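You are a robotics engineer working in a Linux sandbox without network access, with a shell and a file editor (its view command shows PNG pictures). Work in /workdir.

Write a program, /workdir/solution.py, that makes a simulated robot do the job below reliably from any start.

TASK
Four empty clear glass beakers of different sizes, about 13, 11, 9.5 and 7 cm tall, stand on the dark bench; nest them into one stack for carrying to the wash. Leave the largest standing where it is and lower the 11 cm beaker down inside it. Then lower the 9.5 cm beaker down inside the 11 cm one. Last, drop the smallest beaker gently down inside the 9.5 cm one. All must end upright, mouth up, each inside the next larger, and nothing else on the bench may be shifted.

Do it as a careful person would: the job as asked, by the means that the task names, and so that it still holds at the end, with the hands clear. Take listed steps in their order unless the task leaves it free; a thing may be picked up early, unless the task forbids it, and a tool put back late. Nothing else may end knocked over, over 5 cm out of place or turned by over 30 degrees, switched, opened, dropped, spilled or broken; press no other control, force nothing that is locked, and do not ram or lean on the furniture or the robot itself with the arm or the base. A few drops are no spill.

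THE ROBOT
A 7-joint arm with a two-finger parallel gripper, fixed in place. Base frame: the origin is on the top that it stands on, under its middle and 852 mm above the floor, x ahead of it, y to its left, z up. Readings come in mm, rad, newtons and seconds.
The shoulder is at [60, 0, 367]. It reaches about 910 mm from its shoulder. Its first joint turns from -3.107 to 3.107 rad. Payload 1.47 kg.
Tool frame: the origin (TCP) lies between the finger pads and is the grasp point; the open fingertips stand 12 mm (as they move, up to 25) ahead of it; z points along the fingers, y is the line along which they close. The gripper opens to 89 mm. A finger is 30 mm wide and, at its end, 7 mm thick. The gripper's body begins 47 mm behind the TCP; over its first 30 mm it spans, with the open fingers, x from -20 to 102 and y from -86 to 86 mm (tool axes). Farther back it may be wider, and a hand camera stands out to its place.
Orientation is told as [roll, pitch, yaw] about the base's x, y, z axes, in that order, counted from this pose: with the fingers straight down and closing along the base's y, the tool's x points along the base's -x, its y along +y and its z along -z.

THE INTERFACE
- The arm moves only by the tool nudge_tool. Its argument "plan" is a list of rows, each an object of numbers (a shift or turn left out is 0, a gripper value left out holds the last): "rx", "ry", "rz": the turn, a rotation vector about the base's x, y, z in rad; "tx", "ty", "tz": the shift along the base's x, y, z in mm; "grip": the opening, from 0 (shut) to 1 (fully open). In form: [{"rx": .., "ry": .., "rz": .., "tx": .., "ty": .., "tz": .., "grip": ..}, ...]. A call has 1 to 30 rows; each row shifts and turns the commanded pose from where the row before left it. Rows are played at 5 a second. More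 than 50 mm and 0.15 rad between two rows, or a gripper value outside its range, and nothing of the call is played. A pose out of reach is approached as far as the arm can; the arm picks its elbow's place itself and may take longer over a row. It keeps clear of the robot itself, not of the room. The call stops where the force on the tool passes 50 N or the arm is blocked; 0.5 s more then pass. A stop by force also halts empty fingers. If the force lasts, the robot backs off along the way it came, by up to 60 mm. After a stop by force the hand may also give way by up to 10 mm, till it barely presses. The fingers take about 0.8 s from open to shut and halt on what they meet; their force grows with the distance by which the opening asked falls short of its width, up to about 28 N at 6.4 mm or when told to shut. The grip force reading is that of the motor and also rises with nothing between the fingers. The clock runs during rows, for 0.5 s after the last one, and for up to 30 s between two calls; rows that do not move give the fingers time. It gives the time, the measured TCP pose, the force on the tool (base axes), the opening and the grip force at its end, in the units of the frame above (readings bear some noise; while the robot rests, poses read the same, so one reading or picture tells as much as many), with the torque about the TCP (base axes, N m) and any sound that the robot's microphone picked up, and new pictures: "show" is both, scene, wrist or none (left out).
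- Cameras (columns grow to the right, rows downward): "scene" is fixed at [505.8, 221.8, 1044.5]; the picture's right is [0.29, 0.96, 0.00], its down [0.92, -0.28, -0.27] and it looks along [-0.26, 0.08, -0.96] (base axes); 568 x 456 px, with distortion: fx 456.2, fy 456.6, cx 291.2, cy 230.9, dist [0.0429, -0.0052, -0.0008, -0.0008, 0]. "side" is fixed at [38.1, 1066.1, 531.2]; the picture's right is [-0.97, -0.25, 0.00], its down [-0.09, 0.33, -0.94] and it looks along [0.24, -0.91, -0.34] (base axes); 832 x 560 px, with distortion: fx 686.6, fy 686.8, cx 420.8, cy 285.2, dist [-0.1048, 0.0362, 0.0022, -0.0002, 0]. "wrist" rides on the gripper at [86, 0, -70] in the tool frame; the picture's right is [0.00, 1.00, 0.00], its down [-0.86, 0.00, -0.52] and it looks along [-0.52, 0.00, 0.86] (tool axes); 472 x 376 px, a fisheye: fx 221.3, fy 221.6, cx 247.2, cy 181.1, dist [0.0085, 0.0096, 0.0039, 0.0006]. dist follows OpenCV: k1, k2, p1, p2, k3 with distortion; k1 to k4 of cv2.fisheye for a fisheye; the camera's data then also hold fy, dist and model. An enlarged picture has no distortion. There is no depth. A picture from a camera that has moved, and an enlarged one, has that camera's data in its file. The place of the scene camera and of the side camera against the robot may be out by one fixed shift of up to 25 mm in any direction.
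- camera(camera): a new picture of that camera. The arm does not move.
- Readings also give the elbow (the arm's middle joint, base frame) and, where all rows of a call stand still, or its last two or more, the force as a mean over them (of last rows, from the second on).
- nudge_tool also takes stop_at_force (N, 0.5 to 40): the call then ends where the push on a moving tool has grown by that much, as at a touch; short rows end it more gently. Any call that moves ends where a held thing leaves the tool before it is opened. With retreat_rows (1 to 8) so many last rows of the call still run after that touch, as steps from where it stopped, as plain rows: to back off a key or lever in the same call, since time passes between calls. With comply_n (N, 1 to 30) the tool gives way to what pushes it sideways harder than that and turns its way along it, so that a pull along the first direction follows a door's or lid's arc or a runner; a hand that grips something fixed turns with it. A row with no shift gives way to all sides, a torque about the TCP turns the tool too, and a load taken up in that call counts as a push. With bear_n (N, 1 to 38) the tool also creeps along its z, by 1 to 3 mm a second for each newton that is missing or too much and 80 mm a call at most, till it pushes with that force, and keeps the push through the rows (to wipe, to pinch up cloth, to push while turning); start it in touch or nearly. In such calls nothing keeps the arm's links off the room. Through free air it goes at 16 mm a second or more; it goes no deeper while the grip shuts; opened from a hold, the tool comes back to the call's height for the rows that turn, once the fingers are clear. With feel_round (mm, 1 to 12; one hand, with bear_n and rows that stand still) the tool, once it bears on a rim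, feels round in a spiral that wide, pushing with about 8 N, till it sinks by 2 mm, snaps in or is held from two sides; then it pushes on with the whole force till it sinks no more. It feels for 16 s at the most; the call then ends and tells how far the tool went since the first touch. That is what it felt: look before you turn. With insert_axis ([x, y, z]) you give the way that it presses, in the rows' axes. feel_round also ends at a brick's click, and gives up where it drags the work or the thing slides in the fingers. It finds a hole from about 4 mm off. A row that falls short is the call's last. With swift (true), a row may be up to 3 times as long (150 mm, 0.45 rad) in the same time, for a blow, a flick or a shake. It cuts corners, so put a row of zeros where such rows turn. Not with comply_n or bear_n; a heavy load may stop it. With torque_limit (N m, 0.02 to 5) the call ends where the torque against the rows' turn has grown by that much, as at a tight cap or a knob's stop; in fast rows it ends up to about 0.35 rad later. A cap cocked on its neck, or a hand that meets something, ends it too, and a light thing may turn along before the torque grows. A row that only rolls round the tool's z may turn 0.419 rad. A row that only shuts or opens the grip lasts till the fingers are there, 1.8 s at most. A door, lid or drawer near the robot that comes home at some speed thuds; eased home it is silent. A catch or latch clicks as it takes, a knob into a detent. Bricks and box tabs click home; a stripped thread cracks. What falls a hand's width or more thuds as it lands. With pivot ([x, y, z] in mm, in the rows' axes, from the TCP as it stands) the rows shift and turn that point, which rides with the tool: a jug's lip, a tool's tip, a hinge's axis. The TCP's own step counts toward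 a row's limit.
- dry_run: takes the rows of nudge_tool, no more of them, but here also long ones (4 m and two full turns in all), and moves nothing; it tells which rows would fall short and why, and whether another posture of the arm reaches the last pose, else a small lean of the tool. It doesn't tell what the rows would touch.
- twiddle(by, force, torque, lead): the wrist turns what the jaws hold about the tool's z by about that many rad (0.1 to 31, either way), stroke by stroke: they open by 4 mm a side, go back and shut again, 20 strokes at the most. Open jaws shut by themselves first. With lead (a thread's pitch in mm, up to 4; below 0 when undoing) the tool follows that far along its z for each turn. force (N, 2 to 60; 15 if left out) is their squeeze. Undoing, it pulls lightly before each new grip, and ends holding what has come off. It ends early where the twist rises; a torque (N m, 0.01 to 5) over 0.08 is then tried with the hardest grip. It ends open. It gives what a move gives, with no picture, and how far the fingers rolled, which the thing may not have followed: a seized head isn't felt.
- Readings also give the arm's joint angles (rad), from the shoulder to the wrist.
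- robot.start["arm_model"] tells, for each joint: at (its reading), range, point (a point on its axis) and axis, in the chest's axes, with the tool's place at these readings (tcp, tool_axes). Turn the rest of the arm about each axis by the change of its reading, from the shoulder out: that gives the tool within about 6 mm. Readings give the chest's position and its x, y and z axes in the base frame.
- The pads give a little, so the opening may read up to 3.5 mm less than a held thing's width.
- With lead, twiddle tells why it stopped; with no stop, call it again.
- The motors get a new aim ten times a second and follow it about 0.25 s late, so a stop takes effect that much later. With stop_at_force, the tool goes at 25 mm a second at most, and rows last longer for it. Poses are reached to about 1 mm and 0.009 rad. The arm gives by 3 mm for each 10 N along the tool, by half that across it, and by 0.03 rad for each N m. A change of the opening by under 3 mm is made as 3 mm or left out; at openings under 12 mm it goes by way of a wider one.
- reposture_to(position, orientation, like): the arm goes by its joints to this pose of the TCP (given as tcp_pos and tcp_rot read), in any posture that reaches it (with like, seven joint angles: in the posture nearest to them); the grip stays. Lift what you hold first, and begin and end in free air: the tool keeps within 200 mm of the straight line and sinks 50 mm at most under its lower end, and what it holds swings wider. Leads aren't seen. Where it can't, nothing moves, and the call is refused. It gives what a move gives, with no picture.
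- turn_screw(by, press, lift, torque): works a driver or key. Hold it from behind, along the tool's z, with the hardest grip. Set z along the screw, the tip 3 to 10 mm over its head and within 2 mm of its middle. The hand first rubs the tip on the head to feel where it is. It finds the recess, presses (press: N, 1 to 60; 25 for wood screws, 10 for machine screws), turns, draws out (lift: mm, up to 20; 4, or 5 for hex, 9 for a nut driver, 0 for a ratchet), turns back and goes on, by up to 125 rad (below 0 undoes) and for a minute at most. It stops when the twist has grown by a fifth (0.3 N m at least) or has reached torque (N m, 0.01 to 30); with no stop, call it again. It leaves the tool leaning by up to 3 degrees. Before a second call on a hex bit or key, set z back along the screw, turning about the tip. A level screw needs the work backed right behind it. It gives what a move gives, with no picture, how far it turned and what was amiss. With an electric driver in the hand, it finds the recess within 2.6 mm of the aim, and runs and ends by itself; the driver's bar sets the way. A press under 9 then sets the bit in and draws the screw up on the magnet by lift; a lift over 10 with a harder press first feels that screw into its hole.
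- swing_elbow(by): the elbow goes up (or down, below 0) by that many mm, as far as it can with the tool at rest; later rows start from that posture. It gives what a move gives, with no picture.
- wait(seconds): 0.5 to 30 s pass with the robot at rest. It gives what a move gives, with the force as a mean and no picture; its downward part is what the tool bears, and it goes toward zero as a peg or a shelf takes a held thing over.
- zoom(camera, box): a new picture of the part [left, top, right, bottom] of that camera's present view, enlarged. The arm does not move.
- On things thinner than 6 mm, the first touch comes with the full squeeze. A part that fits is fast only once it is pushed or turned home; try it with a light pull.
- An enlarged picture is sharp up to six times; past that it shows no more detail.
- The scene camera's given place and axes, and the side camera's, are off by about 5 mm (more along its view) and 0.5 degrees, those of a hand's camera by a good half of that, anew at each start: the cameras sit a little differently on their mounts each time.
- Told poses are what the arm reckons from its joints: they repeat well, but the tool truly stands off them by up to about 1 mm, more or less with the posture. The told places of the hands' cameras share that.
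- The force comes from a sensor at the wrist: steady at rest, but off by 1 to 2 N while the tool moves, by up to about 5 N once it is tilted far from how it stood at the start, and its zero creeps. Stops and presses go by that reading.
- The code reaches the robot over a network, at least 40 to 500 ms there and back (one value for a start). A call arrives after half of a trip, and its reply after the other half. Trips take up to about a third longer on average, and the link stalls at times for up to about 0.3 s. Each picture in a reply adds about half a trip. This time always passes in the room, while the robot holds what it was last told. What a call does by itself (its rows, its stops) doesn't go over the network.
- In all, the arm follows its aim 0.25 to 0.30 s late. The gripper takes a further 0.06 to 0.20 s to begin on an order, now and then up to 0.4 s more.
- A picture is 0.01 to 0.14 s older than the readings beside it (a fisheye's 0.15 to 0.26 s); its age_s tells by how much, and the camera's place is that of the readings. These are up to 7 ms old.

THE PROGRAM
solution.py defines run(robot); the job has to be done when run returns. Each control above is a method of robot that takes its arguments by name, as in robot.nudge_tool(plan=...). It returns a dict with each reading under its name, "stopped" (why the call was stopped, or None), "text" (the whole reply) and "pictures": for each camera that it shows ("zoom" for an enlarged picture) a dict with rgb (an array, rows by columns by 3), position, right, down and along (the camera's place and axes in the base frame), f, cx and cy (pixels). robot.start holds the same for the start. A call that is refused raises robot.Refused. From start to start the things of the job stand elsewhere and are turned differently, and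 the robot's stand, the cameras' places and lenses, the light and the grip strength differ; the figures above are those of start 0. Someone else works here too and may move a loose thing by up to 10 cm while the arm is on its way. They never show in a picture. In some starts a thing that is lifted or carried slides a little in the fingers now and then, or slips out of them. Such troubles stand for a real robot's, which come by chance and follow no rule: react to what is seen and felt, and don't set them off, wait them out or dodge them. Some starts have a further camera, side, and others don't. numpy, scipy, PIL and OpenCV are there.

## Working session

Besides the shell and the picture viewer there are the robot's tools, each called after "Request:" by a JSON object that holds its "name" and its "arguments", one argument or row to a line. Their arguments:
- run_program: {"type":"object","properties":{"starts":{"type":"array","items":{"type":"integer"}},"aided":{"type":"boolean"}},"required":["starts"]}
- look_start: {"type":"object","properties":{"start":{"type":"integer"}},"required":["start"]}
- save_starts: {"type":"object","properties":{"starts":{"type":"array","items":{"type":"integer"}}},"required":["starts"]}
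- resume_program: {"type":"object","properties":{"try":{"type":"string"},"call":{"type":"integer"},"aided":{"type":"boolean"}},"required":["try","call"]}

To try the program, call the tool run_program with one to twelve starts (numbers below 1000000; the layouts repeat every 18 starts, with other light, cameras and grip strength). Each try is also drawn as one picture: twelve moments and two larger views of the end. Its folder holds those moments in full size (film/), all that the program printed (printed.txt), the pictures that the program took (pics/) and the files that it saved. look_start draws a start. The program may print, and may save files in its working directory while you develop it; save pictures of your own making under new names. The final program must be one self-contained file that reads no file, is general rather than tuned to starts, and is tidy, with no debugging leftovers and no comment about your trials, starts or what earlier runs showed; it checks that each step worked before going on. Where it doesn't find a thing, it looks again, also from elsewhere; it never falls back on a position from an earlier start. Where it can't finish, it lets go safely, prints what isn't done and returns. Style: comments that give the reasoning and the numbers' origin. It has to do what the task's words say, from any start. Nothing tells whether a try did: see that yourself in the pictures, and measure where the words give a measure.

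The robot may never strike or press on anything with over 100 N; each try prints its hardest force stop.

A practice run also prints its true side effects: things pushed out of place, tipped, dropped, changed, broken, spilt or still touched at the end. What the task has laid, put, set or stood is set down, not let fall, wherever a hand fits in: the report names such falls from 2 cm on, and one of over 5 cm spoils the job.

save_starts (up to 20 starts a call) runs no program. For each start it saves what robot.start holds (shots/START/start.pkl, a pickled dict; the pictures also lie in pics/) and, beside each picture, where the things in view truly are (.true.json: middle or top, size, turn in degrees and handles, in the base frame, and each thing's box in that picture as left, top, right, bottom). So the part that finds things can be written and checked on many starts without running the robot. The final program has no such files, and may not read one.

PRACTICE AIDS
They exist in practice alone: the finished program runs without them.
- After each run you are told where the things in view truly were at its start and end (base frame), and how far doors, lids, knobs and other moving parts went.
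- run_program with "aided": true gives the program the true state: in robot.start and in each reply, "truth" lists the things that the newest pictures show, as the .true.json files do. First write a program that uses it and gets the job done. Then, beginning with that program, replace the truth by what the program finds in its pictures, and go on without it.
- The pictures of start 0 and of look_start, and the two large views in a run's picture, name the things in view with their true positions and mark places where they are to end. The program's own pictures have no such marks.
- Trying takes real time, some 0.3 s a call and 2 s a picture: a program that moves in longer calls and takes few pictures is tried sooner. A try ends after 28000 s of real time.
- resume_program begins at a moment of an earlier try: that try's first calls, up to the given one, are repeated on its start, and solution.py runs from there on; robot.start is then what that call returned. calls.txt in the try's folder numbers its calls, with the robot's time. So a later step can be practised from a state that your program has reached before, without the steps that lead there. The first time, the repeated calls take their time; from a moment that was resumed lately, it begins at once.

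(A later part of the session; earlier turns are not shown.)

View /tmp/scene0.png

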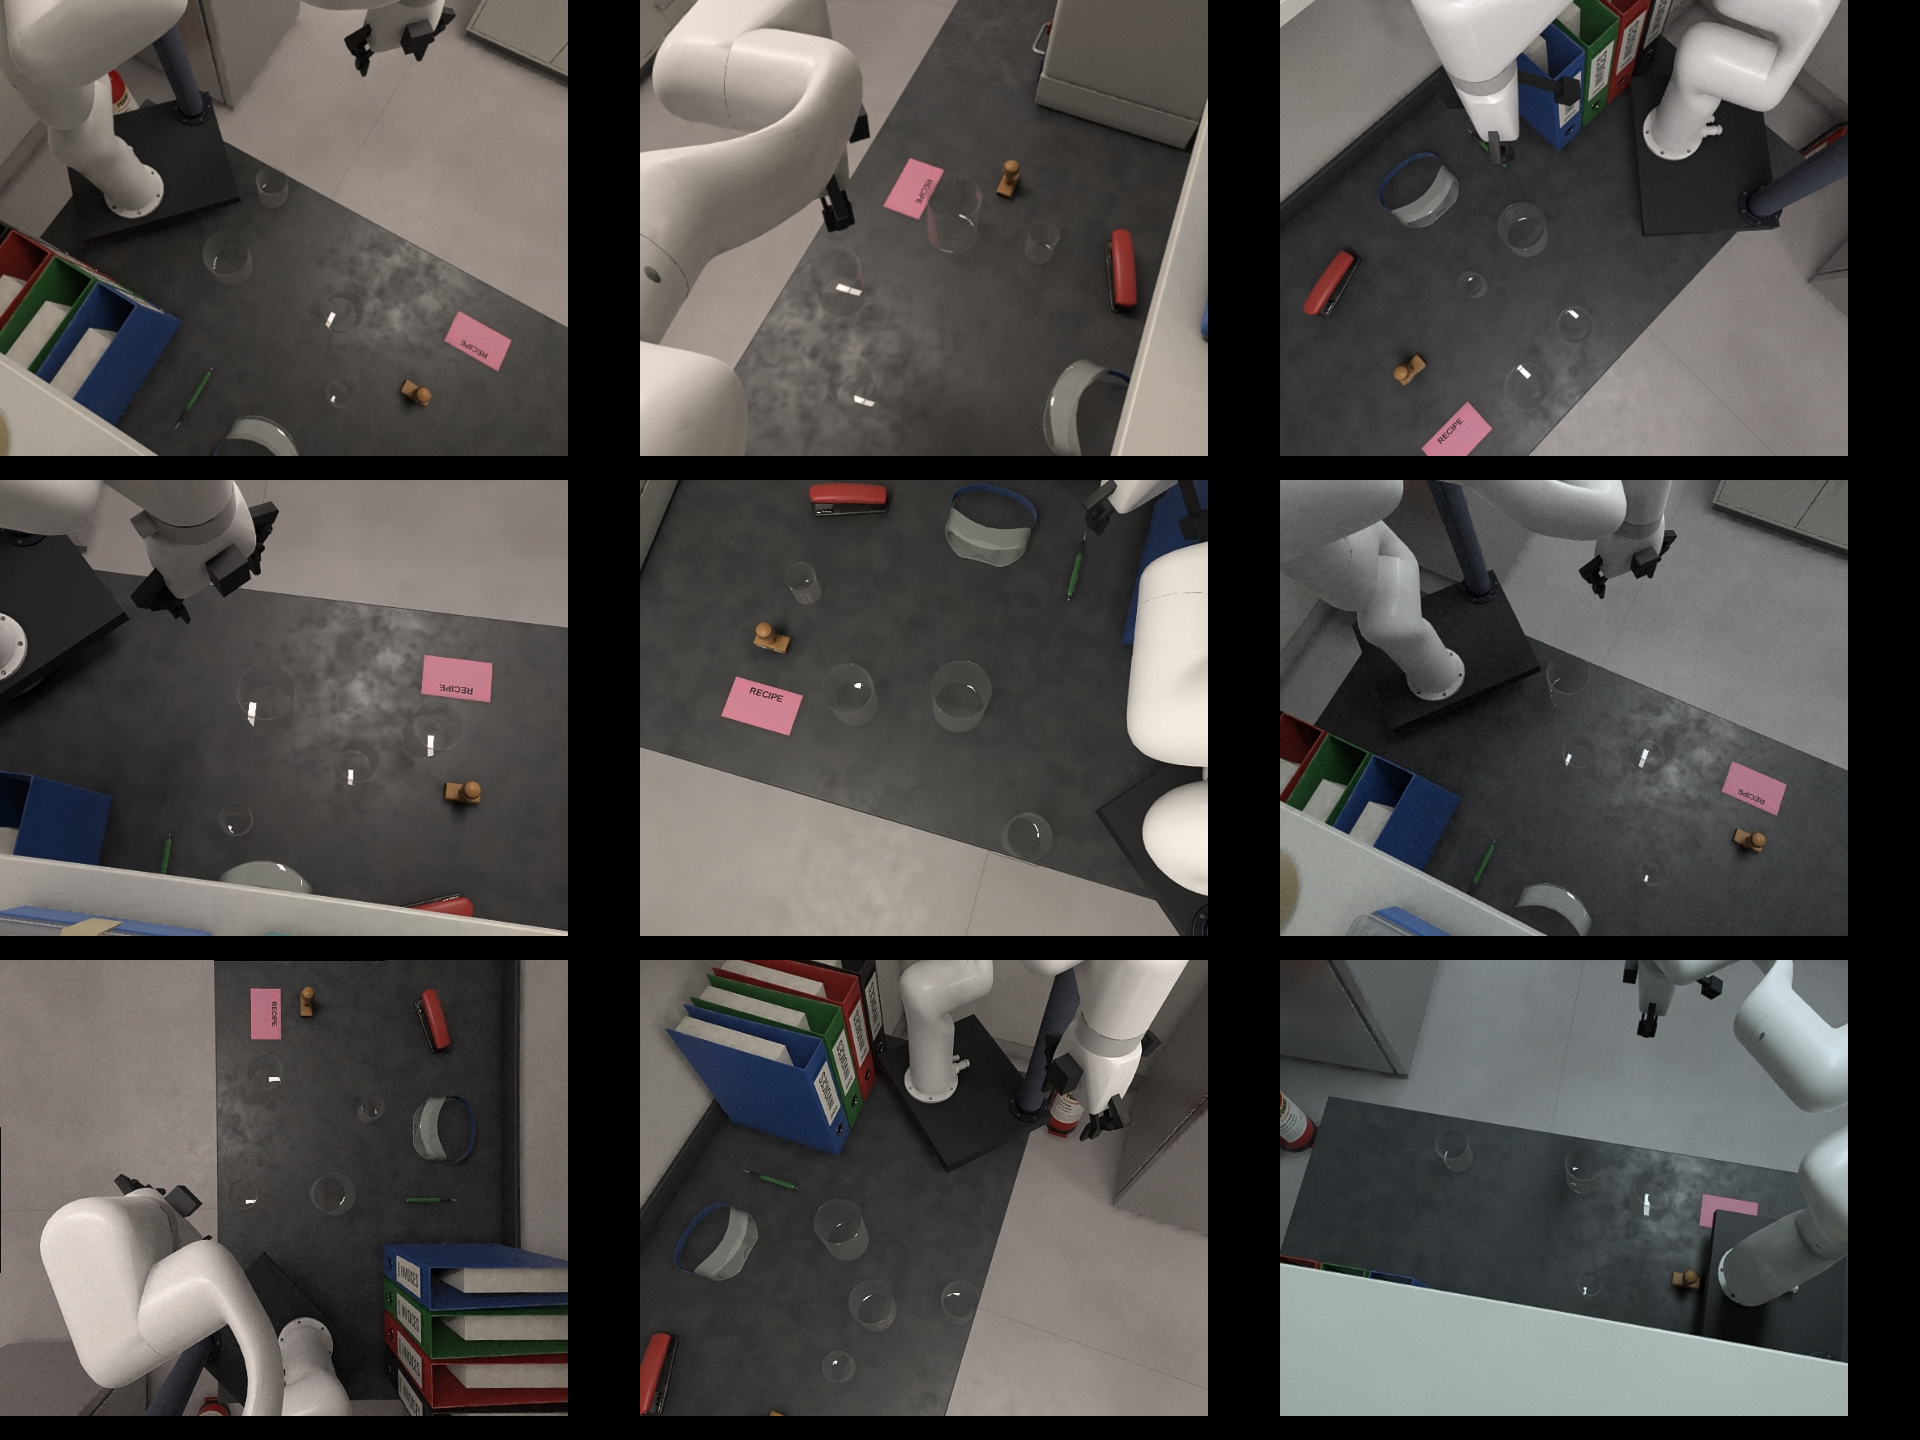

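View /tmp/side0.png

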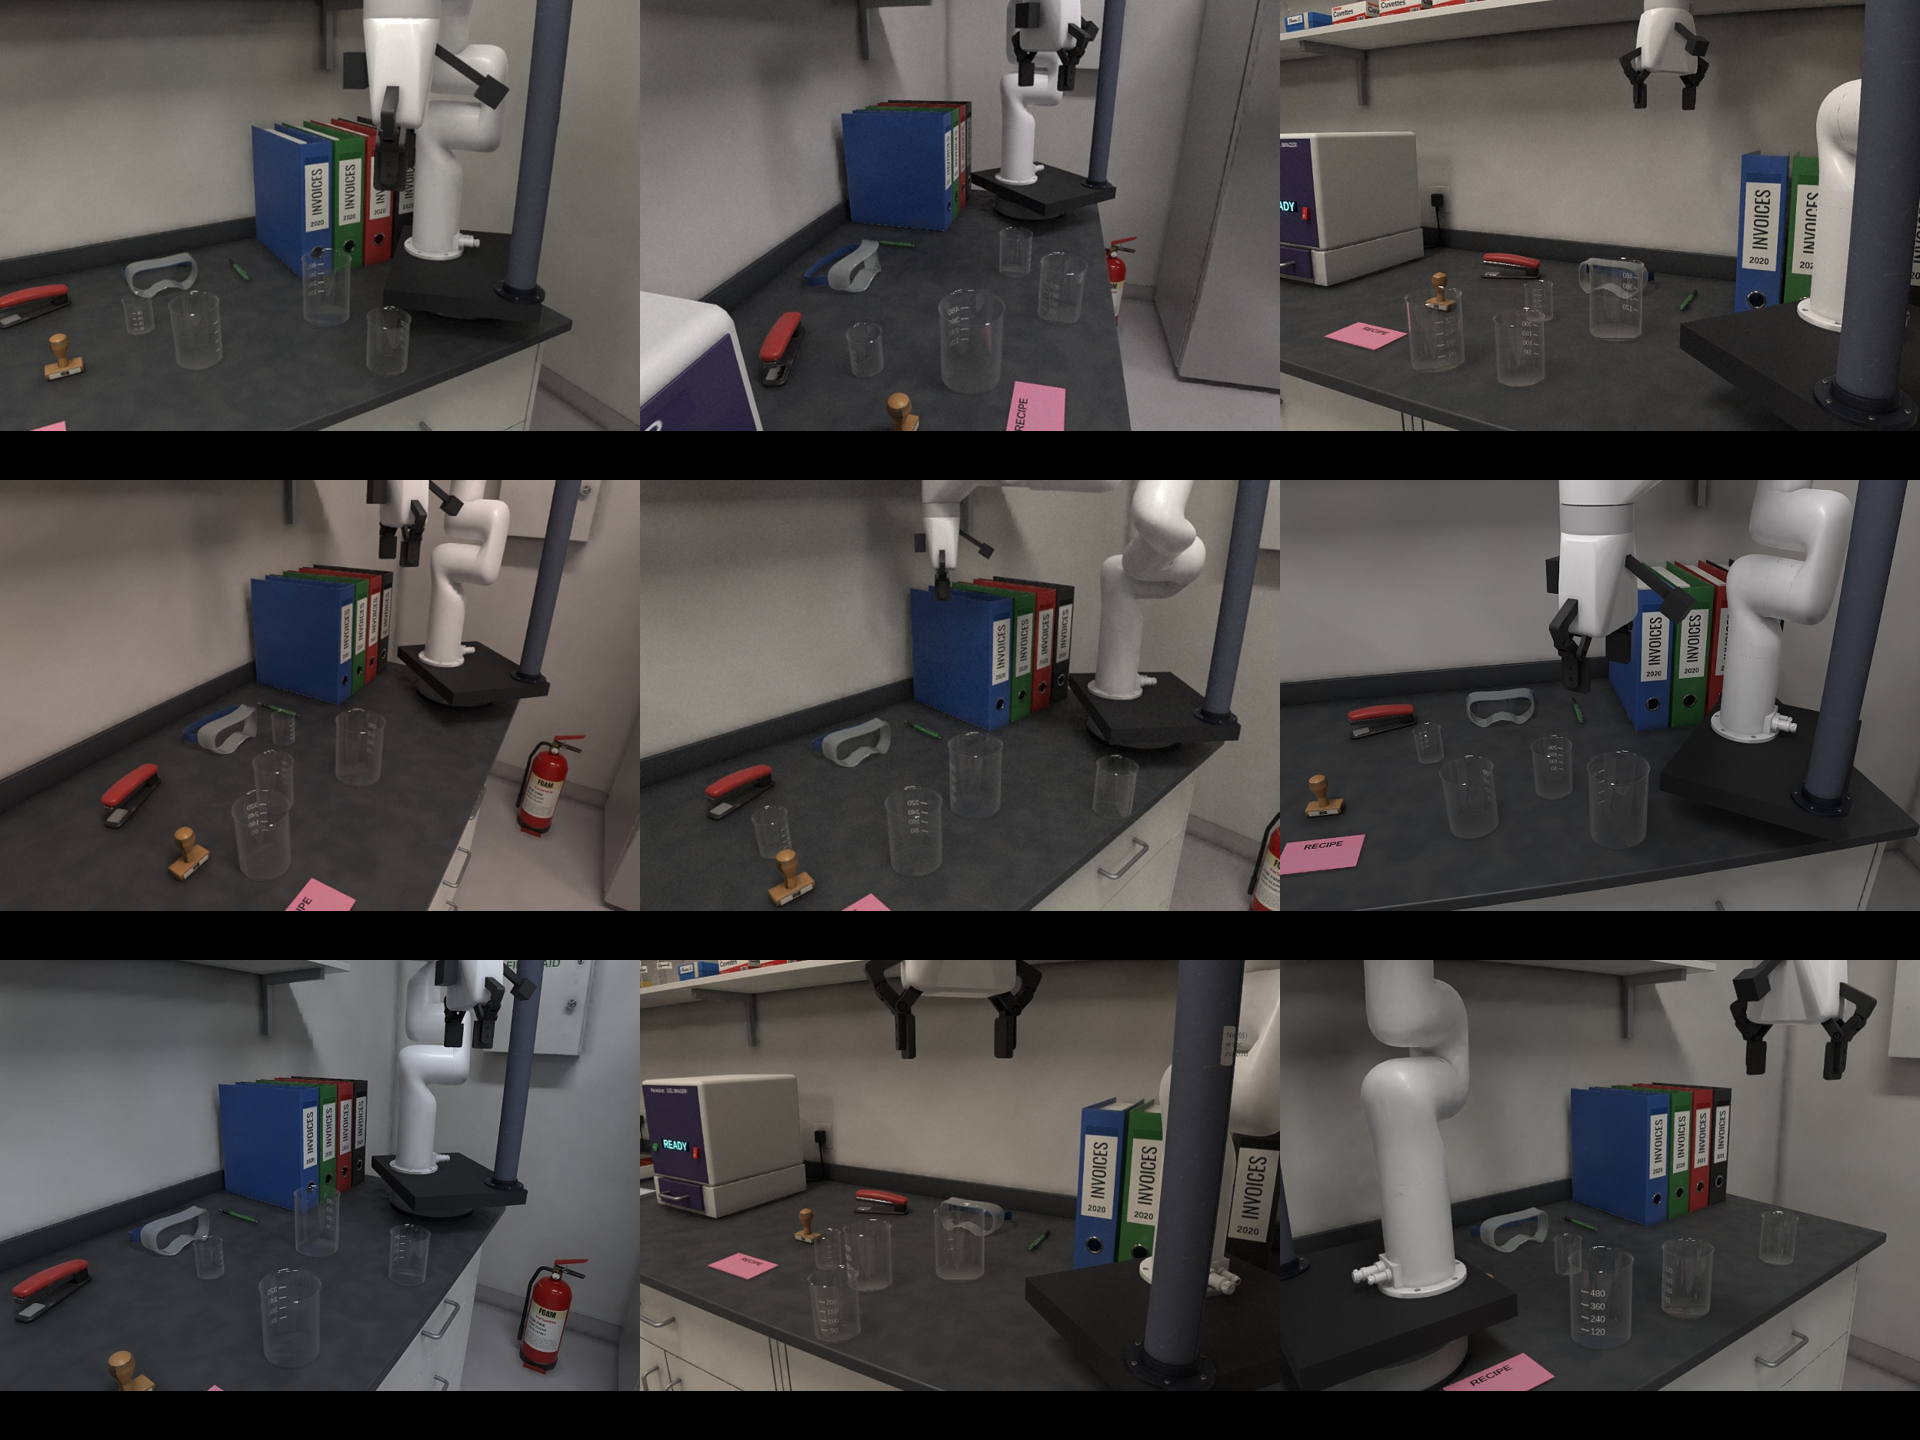

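View /tmp/scene1.png

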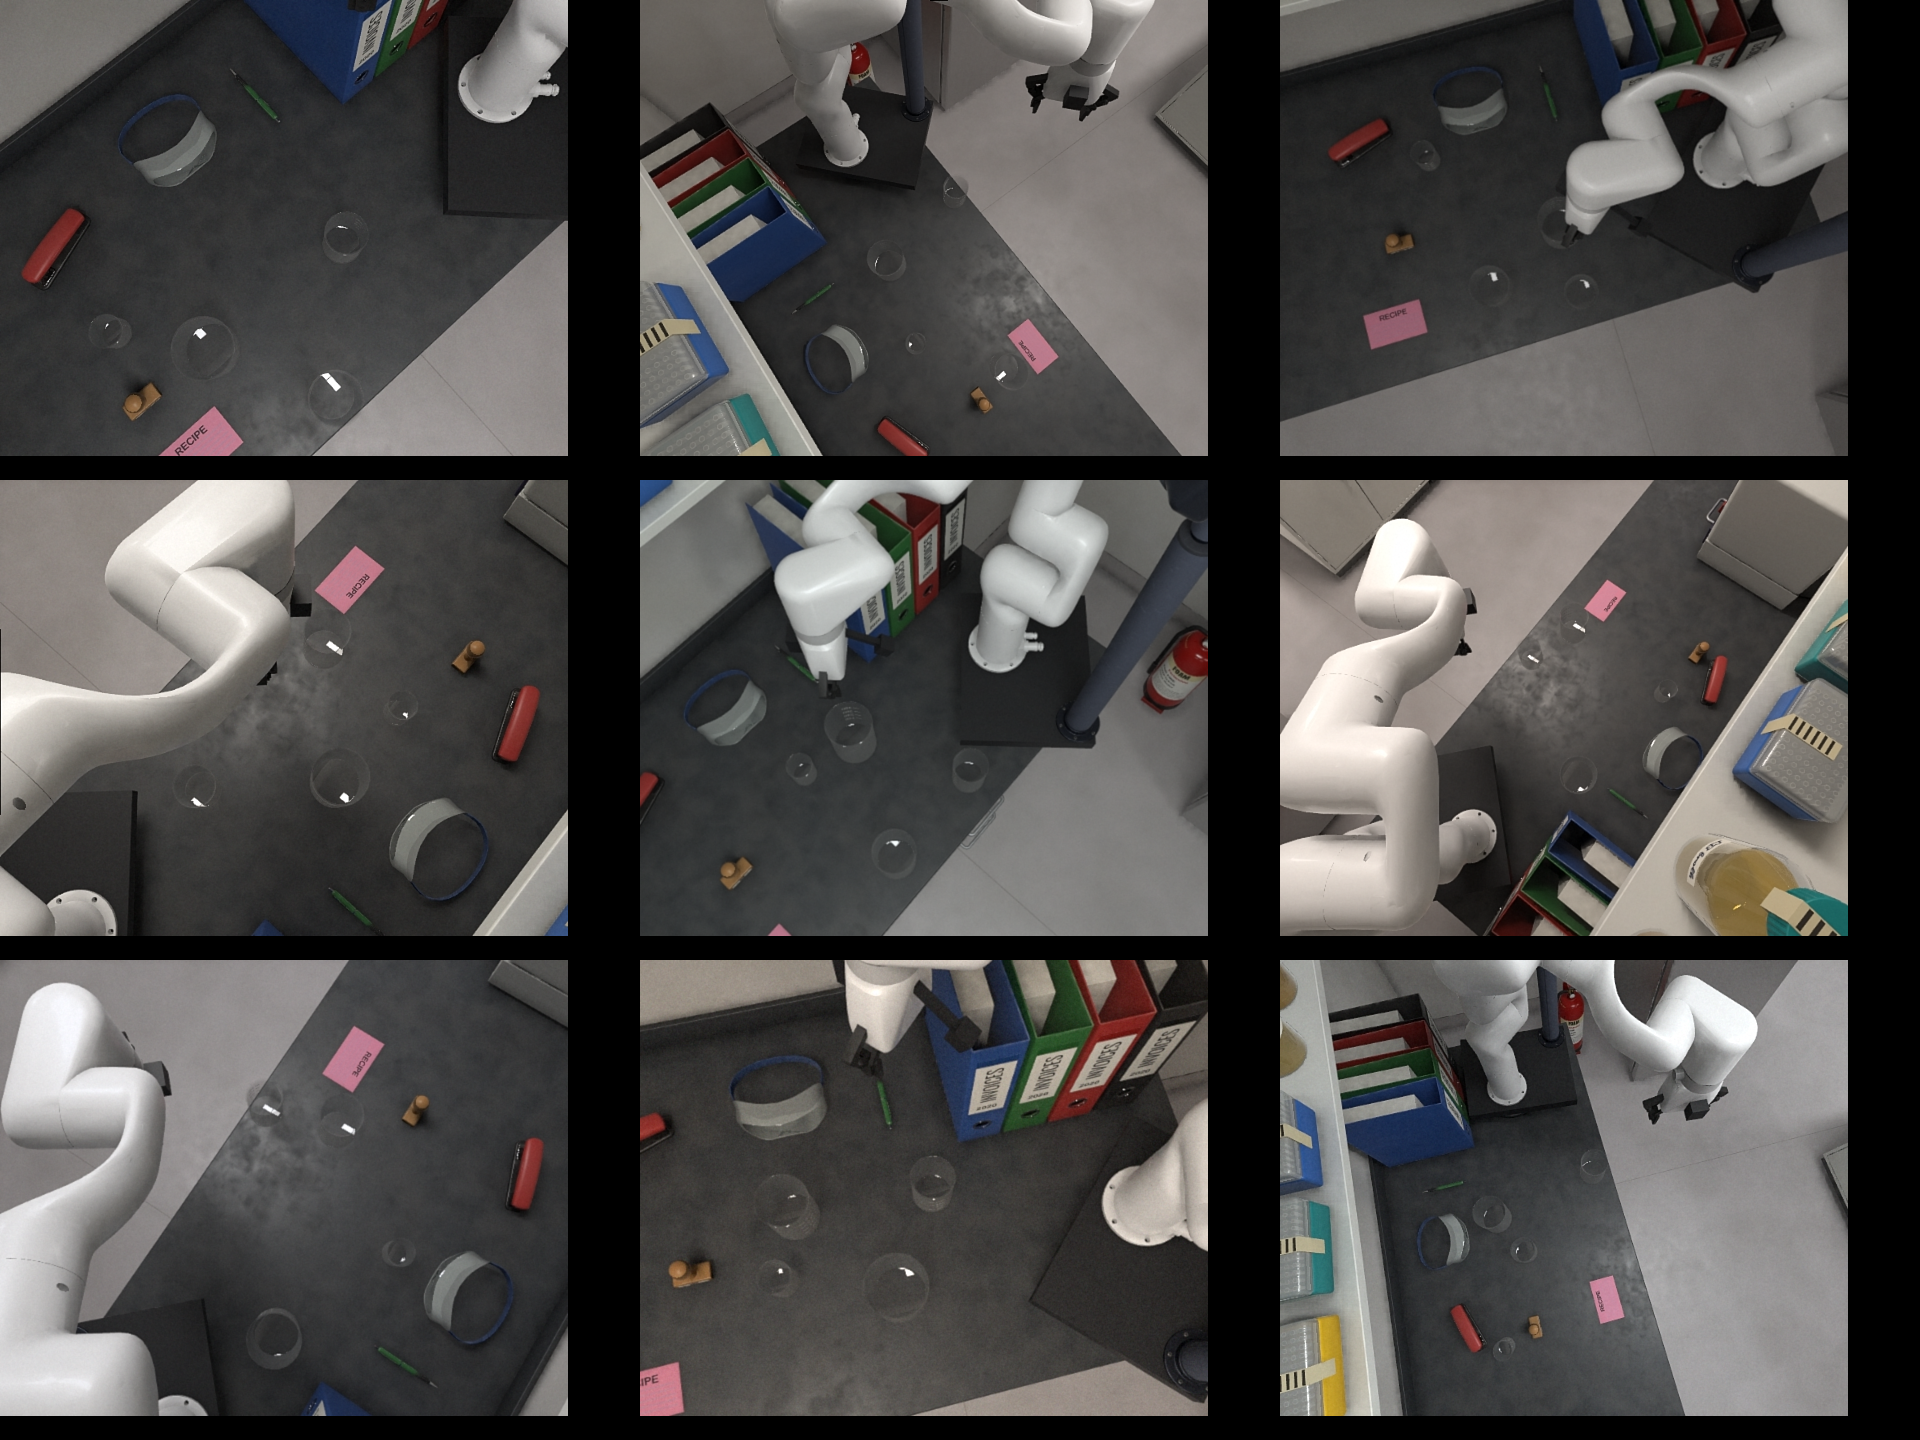

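View /tmp/side1.png

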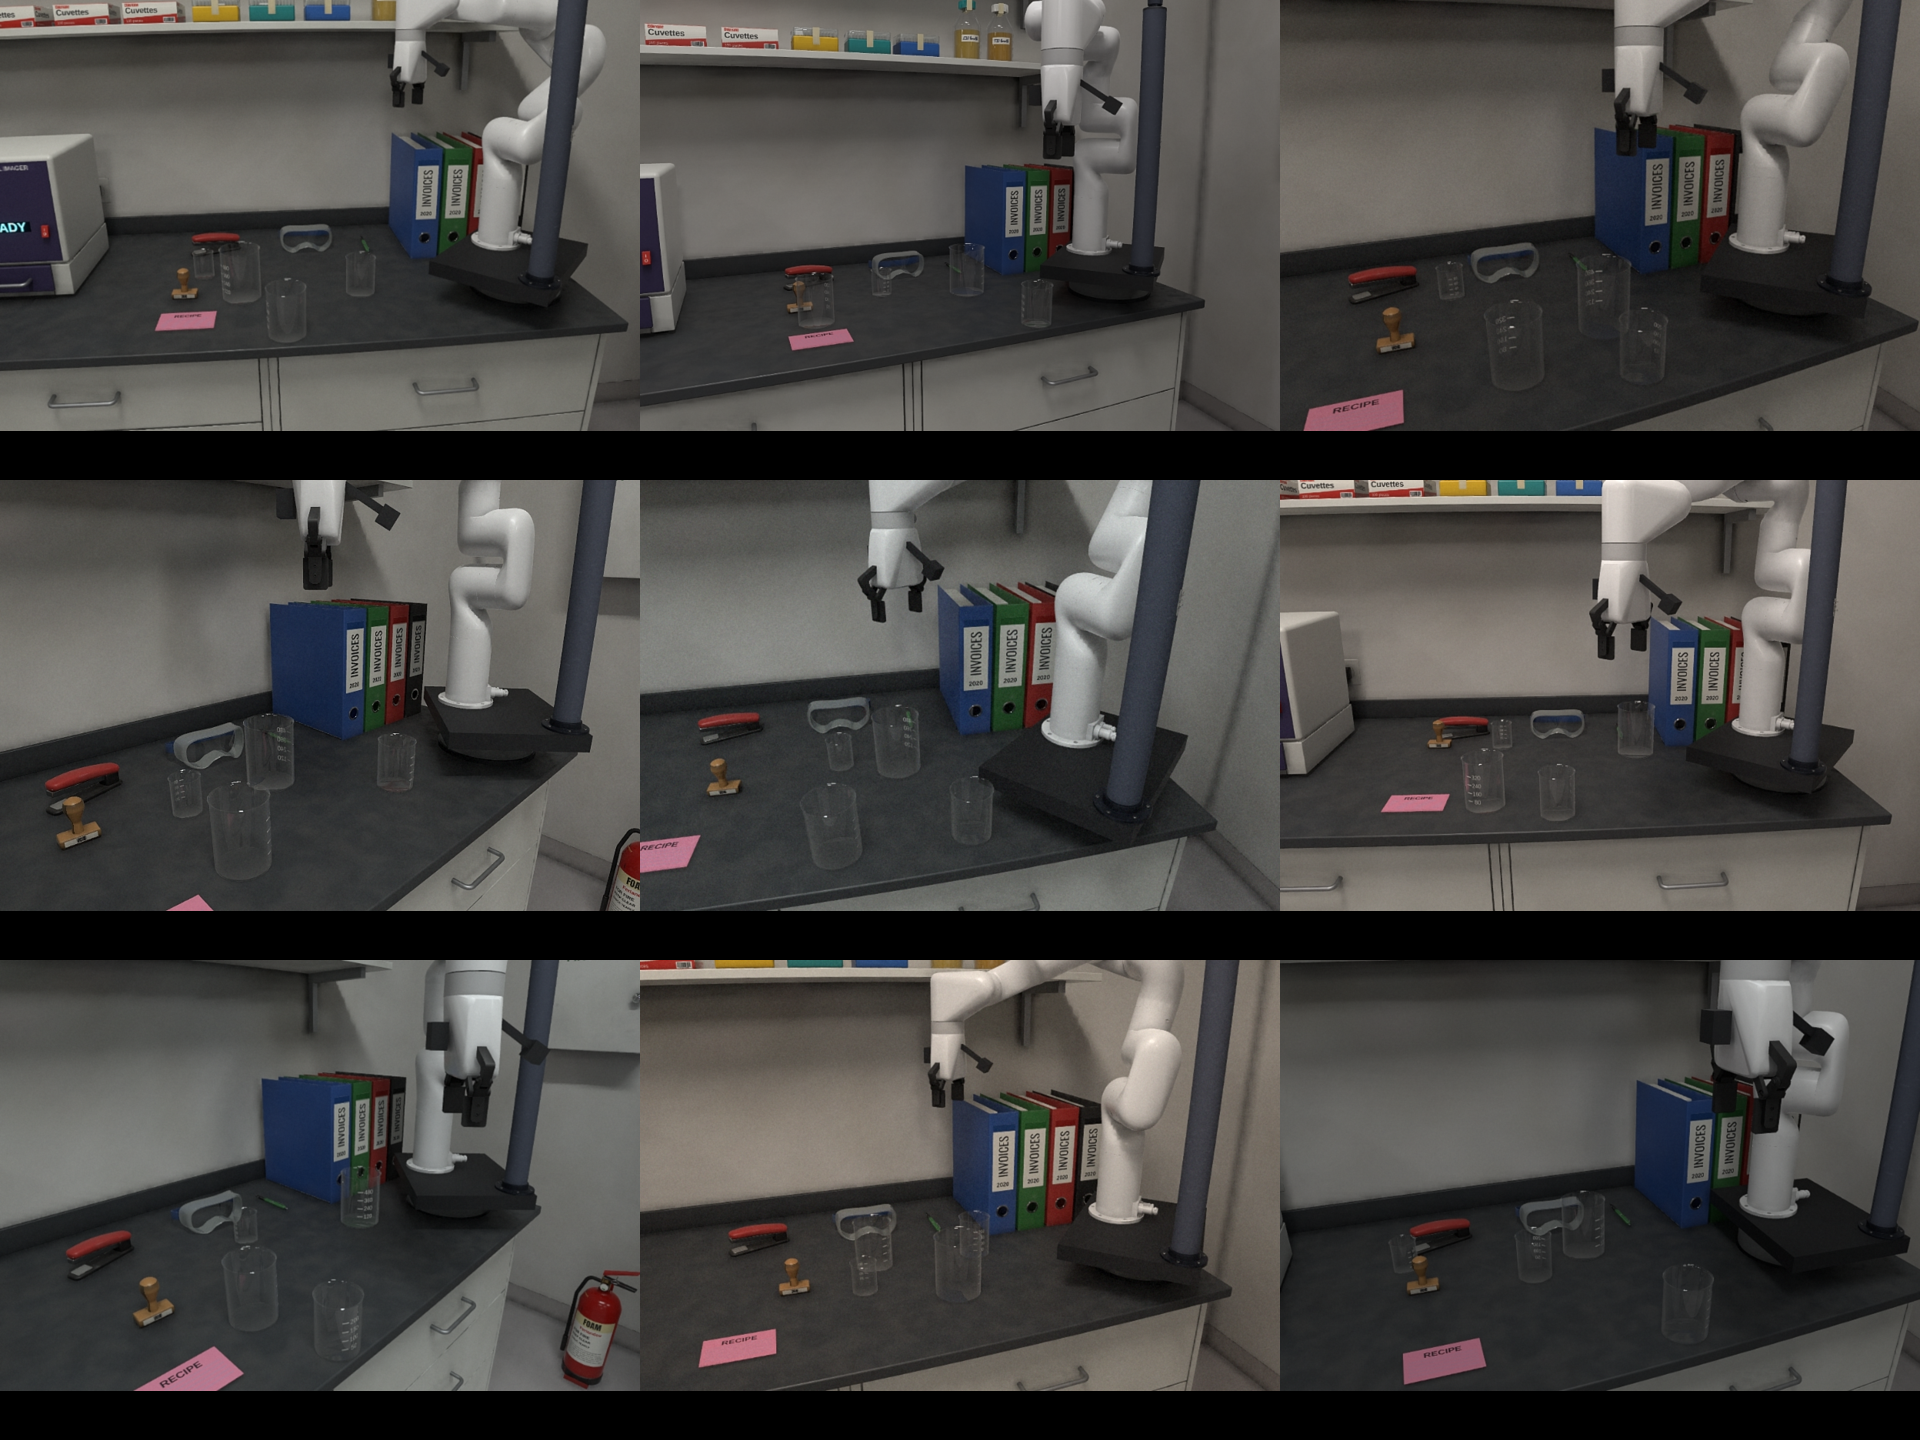

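View /tmp/wrist0.png

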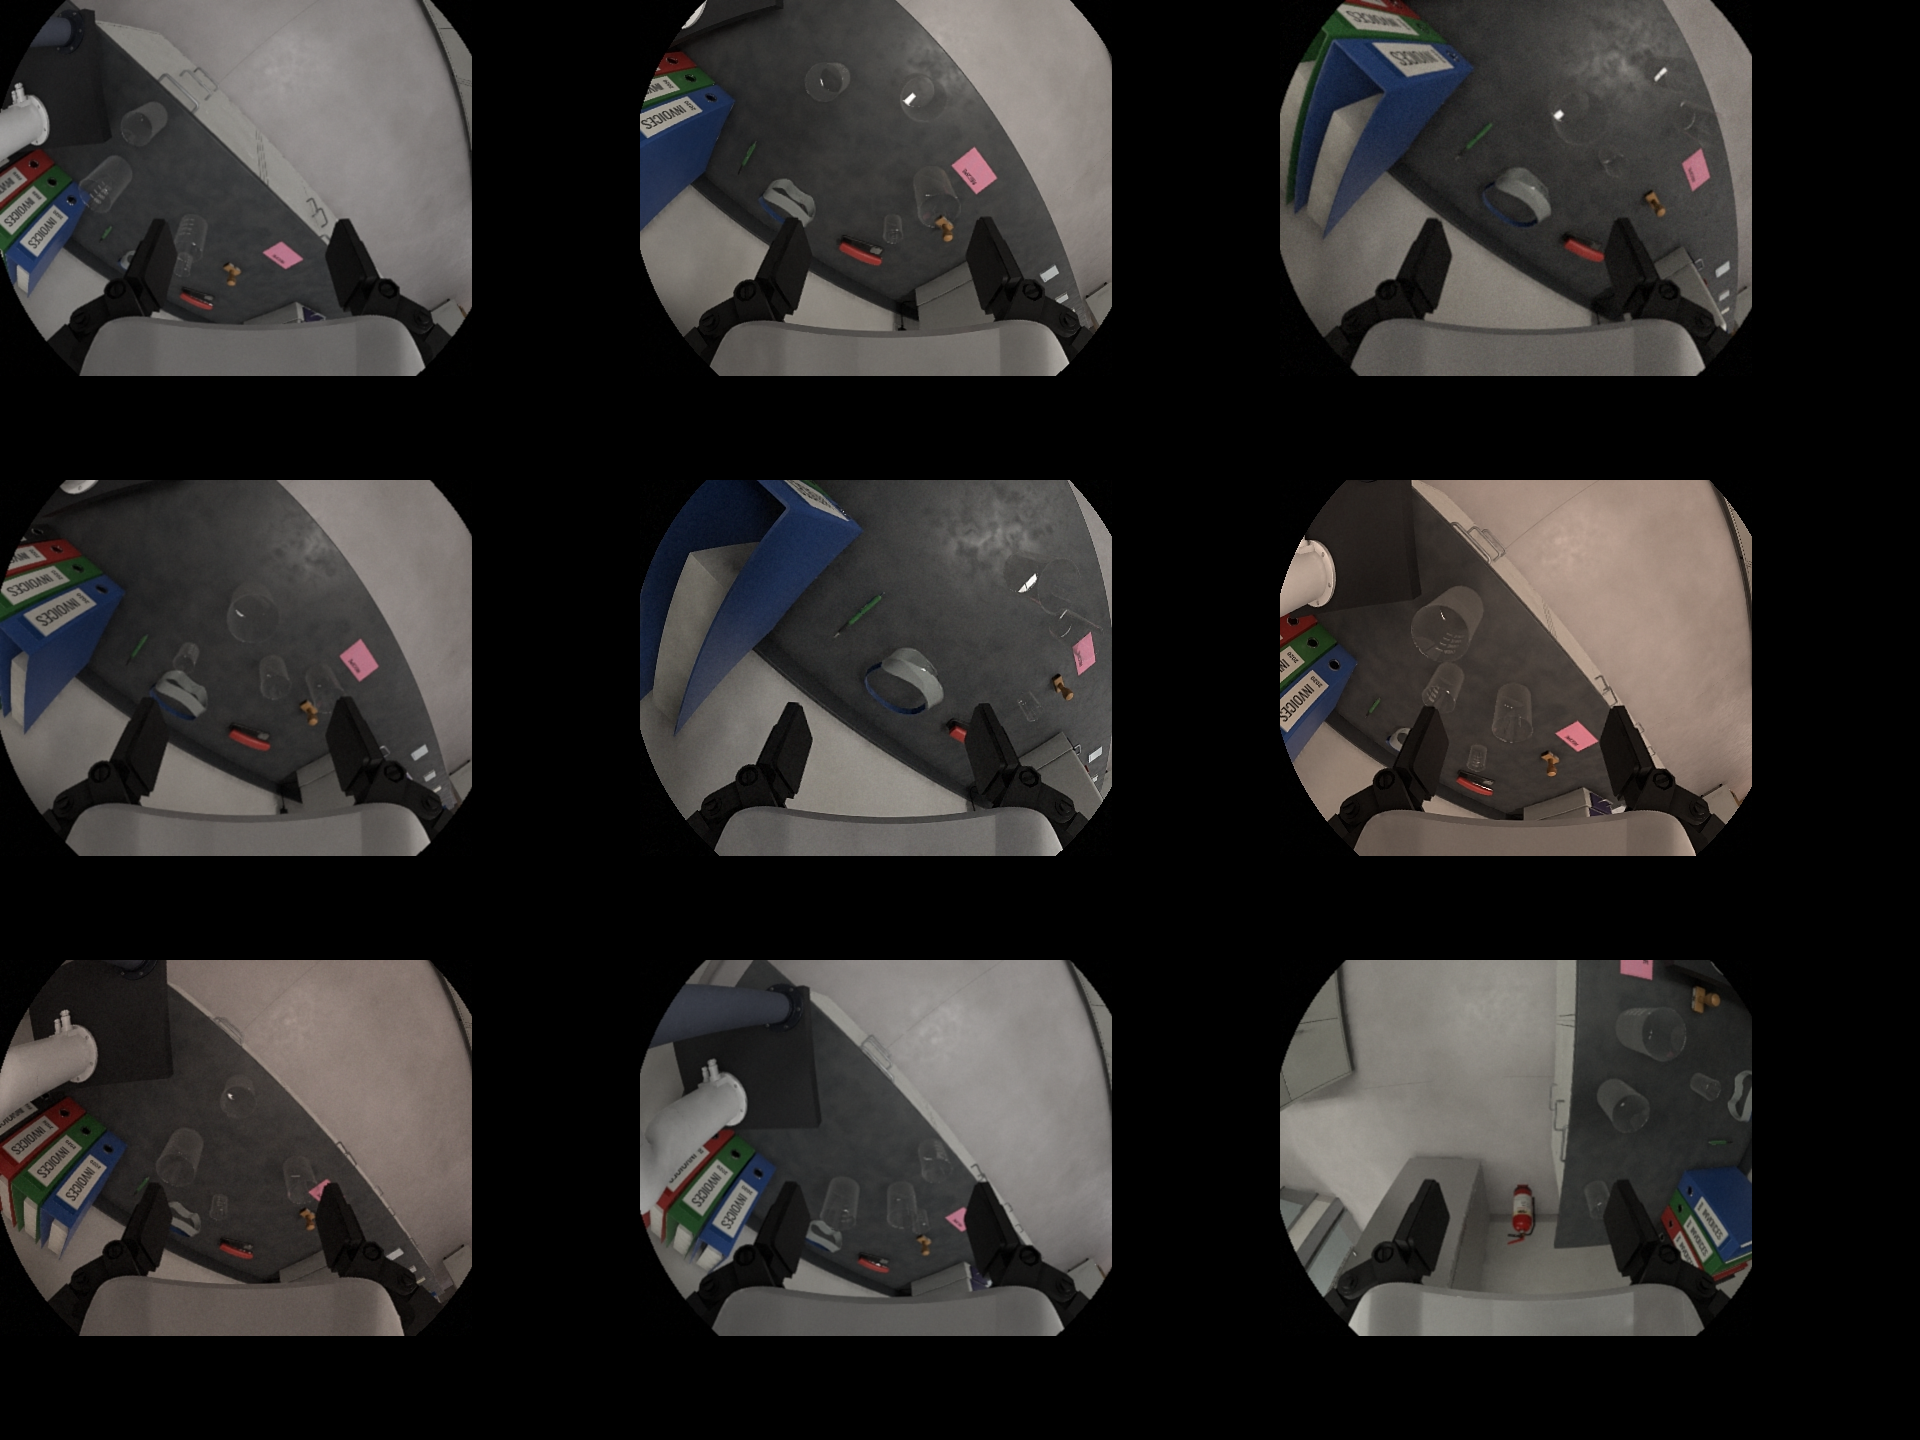

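```bash
mkdir -p /workdir/dev && cd /workdir && cat > dev/base.py <<'EOF'
import numpy as np, cv2, pickle, json
from scipy.spatial.transform import Rotation as Rot

def project(cam, P):
    P=np.asarray(P,float)
    d=P-np.asarray(cam['position'])
    x=d@np.asarray(cam['right']); y=d@np.asarray(cam['down']); z=d@np.asarray(cam['along'])
    fx=cam['f']; fy=cam.get('fy',fx)
    m=cam.get('model'); k=cam.get('dist')
    if m=='fisheye':
        r=np.hypot(x,y)+1e-9; th=np.arctan2(r,z); t2=th*th
        td=th*(1+t2*(k[0]+t2*(k[1]+t2*(k[2]+t2*k[3]))))
        a=x/r*td; b=y/r*td
    else:
        a=x/z; b=y/z
        if k is not None:
            r2=a*a+b*b; g=1+r2*(k[0]+r2*(k[1]+r2*k[4]))
            a,b=a*g+2*k[2]*a*b+k[3]*(r2+2*a*a), b*g+k[2]*(r2+2*b*b)+2*k[3]*a*b
    return np.stack([fx*a+cam['cx'],fy*b+cam['cy']],-1)

class Arm:
    def __init__(s,robot):
        s.r=robot; s.last=robot.start
        s.p=np.array(robot.start['tcp_pos'],float); s.R=Rot.from_euler('xyz',robot.start['tcp_rot'])
    def go(s,p=None,yaw=None,R=None,grip=None,step=40,rest=0,**kw):
        p=s.p if p is None else np.array(p,float)
        if R is None: R=s.R if yaw is None else Rot.from_euler('z',yaw)
        d=p-s.p; rv=(R*s.R.inv()).as_rotvec()
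        n=max(1,int(np.ceil(max(np.linalg.norm(d)/step,np.linalg.norm(rv)/0.14))))
        rows=[dict(tx=d[0]/n,ty=d[1]/n,tz=d[2]/n,rx=rv[0]/n,ry=rv[1]/n,rz=rv[2]/n) for _ in range(n)]
        if grip is not None: rows[0]['grip']=grip
        rows+=[dict(tx=0.0) for _ in range(rest)]
        while rows:
            k=dict(kw)
            if len(rows)>30: k.pop('show',None)
            s.last=s.r.nudge_tool(plan=rows[:30],**k); rows=rows[30:]
            if s.last['stopped']:
                print('STOP',s.last['stopped']); s.p=np.array(s.last['tcp_pos']); s.R=Rot.from_euler('xyz',s.last['tcp_rot']); return s.last
        s.p=p; s.R=R
        return s.last
def brief(r): return {k:r.get(k) for k in ['clock','tcp_pos','tcp_rot','ft_force','wrist_torque','width','grip_force','stopped']}
EOF
cat dev/base.py > solution.py; cat >> solution.py <<'EOF'
def box(cam,c,half):
    u=project(cam,c); s=half*cam['f']/np.linalg.norm(np.array(c)-cam['position'])
    h,w=cam['rgb'].shape[:2]
    return [int(max(0,u[0]-s)),int(max(0,u[1]-s)),int(min(w,u[0]+s)),int(min(h,u[1]+s))]
def run(robot):
    a=Arm(robot); side=robot.start['pictures']['side']; out={}
    B=[(273,-150,57,127),(434,-182,49,111),(733,-178,41,95),(378,67,29,70)]
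    for i,b in enumerate(B):
        r=robot.zoom(camera='side',box=box(side,b[:3],b[3]*0.75)); out[f'b{i}']=r['pictures']['zoom']
    print(r['text'], {k:v for k,v in r['pictures']['zoom'].items() if k!='rgb'}, r['pictures']['zoom']['rgb'].shape)
    p=np.array([200,-400,300.]); d=p-side['position']; yaw=np.arctan2(d[1],d[0])
    for g in [1,0.75,0.6,0.45,0.3,0]:
        r=a.go(p,yaw,grip=g,rest=5); print(g,brief(r))
        out[f'g{g}']=robot.zoom(camera='side',box=box(side,p+[0,0,30],100))['pictures']['zoom']; out[f'g{g}']['r']=brief(r)
    print(r['text'])
    r=a.go(p,yaw-np.pi/2,grip=0.5,rest=5)
    out['gs']=robot.zoom(camera='side',box=box(side,p+[0,0,30],120))['pictures']['zoom']; out['gs']['r']=brief(r)
    r=a.go([434,-182,200],0,grip=1,rest=5,show='wrist'); out['w0']=r['pictures']['wrist']
    r=robot.zoom(camera='wrist',box=[150,50,350,250]); out['w0z']=r['pictures']['zoom']
    print(r['text'], {k:v for k,v in r['pictures']['zoom'].items() if k!='rgb'}, r['pictures']['zoom']['rgb'].shape)
    r=a.go([434,-182,145],0,grip=0.4,rest=5,show='wrist'); out['w1']=r['pictures']['wrist']
    r=robot.zoom(camera='wrist',box=[130,60,370,300]); out['w1z']=r['pictures']['zoom']
    pickle.dump(out,open('out.pkl','wb'))
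EOF
```

```text
(no output)
```

Request:
{"name": "run_program", "arguments": {
  "starts": [8],
  "aided": true
}}

```text
start 8: the program ran to its end; ended at 24 s after 22 calls; force stops 0; side effects: none; picture: runs/002_start8/film.png
truly, at the start (base frame, mm): glass beaker middle [434.0, -182.0, 49.0], turned -176.0 degrees; beaker top [273.0, -150.0, -2.0], turned -126.0 degrees; dirty glass beaker middle [733.0, -178.0, 41.0], turned 136.0 degrees; beaker top [434.0, -182.0, -2.0], turned -176.0 degrees; glass beaker middle [378.0, 67.0, 29.0], turned 154.0 degrees; dirty beaker top [733.0, -178.0, -2.0], turned 136.0 degrees; glass beaker middle [273.0, -150.0, 57.0], turned -126.0 degrees
truly, at the end (base frame, mm): glass beaker middle [434.0, -182.0, 49.0], turned -176.0 degrees; beaker top [273.0, -150.0, -2.0], turned -126.0 degrees; dirty glass beaker middle [733.0, -178.0, 41.0], turned 136.0 degrees; beaker top [434.0, -182.0, -2.0], turned -176.0 degrees; glass beaker middle [378.0, 67.0, 29.0], turned 154.0 degrees; dirty beaker top [733.0, -178.0, -2.0], turned 136.0 degrees; glass beaker middle [273.0, -150.0, 57.0], turned -126.0 degrees; rubber stamp middle [169.0, 17.0, 33.0], turned 0.0 degrees; batch card middle [89.0, -154.0, -5.0], turned 0.0 degrees; sixth assay bench cabinet top drawer middle [669.0, -68.0, -209.0], slid to 0.0 (shut 0.0, open 430.0)
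truly, parts that move: sixth assay bench cabinet top drawer slides from 0 (shut) to 430 (open) mm: 0 at the start, 0 to 0 on the way, 0 at the end
8.10 times; it has an f, cx and cy of its own {'position': array([-201.6, -702.6,  423.9]), 'right': array([ 0.7436, -0.6686,  0.    ]), 'down': array([-0.1684, -0.1873, -0.9677]), 'along': array([ 0.647 ,  0.7196, -0.2519]), 'f': 5564.2, 'cx': 874.0, 'cy': -476.3, 'age_s': 0.093} (563, 832, 3)
1 {'clock': 3.1, 'tcp_pos': [199.7, -400.2, 300.0], 'tcp_rot': [0.003, -0.002, 0.647], 'ft_force': [-0.3, 0.2, 0.2], 'wrist_torque': [-0.03, -0.05, 0.0], 'width': 88.9, 'grip_force': 0.1, 'stopped': None}
0.75 {'clock': 5.4, 'tcp_pos': [199.7, -400.2, 299.9], 'tcp_rot': [0.003, -0.002, 0.647], 'ft_force': [-0.1, 0.1, 0.0], 'wrist_torque': [-0.02, -0.03, 0.0], 'width': 66.9, 'grip_force': 0.1, 'stopped': None}
0.6 {'clock': 7.5, 'tcp_pos': [199.7, -400.2, 299.9], 'tcp_rot': [0.003, -0.002, 0.647], 'ft_force': [-0.1, 0.0, 0.2], 'wrist_torque': [0.0, -0.02, 0.0], 'width': 52.8, 'grip_force': 0.1, 'stopped': None}
0.45 {'clock': 9.9, 'tcp_pos': [199.7, -400.2, 299.8], 'tcp_rot': [0.003, -0.002, 0.647], 'ft_force': [0.0, 0.1, 0.2], 'wrist_torque': [-0.01, 0.0, 0.01], 'width': 39.9, 'grip_force': 0.2, 'stopped': None}
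0.3 {'clock': 12.0, 'tcp_pos': [199.6, -400.2, 299.8], 'tcp_rot': [0.003, -0.002, 0.647], 'ft_force': [0.0, 0.0, 0.3], 'wrist_torque': [0.01, -0.02, 0.01], 'width': 27.0, 'grip_force': 0.0, 'stopped': None}
0 {'clock': 14.3, 'tcp_pos': [199.6, -400.2, 299.7], 'tcp_rot': [0.003, -0.002, 0.647], 'ft_force': [-0.2, 0.1, 0.1], 'wrist_torque': [-0.02, -0.04, 0.0], 'width': 0.0, 'grip_force': 22.5, 'stopped': None}
clock: 14.3
tcp_pos: [199.6, -400.2, 299.7]
tcp_rot: [0.003, -0.002, 0.647]
ft_force: [-0.2, 0.1, 0.1]
mean force: [-0.19, 0.1, 0.17]
wrist_torque: [-0.02, -0.04, 0.0]
width: 0.0
grip_force: 22.5
joint angles: [-1.018, -0.12, -0.211, 2.251, -0.028, 1.012, 1.281]
elbow: [58.9, -18.9, 664.0]
joints allow a turn about the tool's z of: [1.745, -4.363]
chest position: [-0.1, 0.1, 367.2]
chest axes: [[1.0, 0.0, 0.0], [0.0, 1.0, 0.0], [0.0, 0.0, 1.0]]
1.93 times; it has an f, cx and cy of its own {'position': array([ 346.8, -182.7,  270.2]), 'right': array([-0.0021,  1.    ,  0.0015]), 'down': array([0.8556, 0.0011, 0.5176]), 'along': array([ 0.5176,  0.0023, -0.8556]), 'f': 427.2, 'cx': 228.2, 'cy': 317.1, 'age_s': 0.214} (472, 472, 3)
```

```bash
cd /workdir && ls runs/002_start8 runs/002_start8/pics | head -50; python3 -c "
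import pickle,numpy as np,cv2
o=pickle.load(open('runs/002_start8/out.pkl','rb'))
def f(k,g=2.0):
    a=np.clip(o[k]['rgb'].astype(float)*g,0,255).astype(np.uint8)[...,::-1]; s=640/max(a.shape[:2]); a=cv2.resize(a,None,fx=s,fy=s,interpolation=cv2.INTER_AREA); b=np.zeros((640,640,3),np.uint8); b[:a.shape[0],:a.shape[1]]=a; return b
cv2.imwrite('/tmp/a.png',np.vstack([np.hstack([f('b0'),f('b1'),f('b3')]),np.hstack([f('g0.6'),f('g0.3'),f('gs')])]))
cv2.imwrite('/tmp/b.png',np.vstack([np.hstack([f('w0',1.5),f('w0z',1.5)]),np.hstack([f('w1',1.5),f('w1z',1.5)])]))
"
```

```text
runs/002_start8:
calls.txt
film
film.png
out.pkl
pics
printed.txt
solution.py

runs/002_start8/pics:
000_scene.json
000_scene.png
000_side.json
000_side.png
000_wrist.json
000_wrist.png
001_zoom.json
001_zoom.png
002_zoom.json
002_zoom.png
003_zoom.json
003_zoom.png
004_zoom.json
004_zoom.png
006_zoom.json
006_zoom.png
009_zoom.json
009_zoom.png
011_zoom.json
011_zoom.png
013_zoom.json
013_zoom.png
016_zoom.json
016_zoom.png
018_zoom.json
018_zoom.png
021_zoom.json
021_zoom.png
022_wrist.json
022_wrist.png
023_zoom.json
023_zoom.png
024_wrist.json
024_wrist.png
026_zoom.json
026_zoom.png
```

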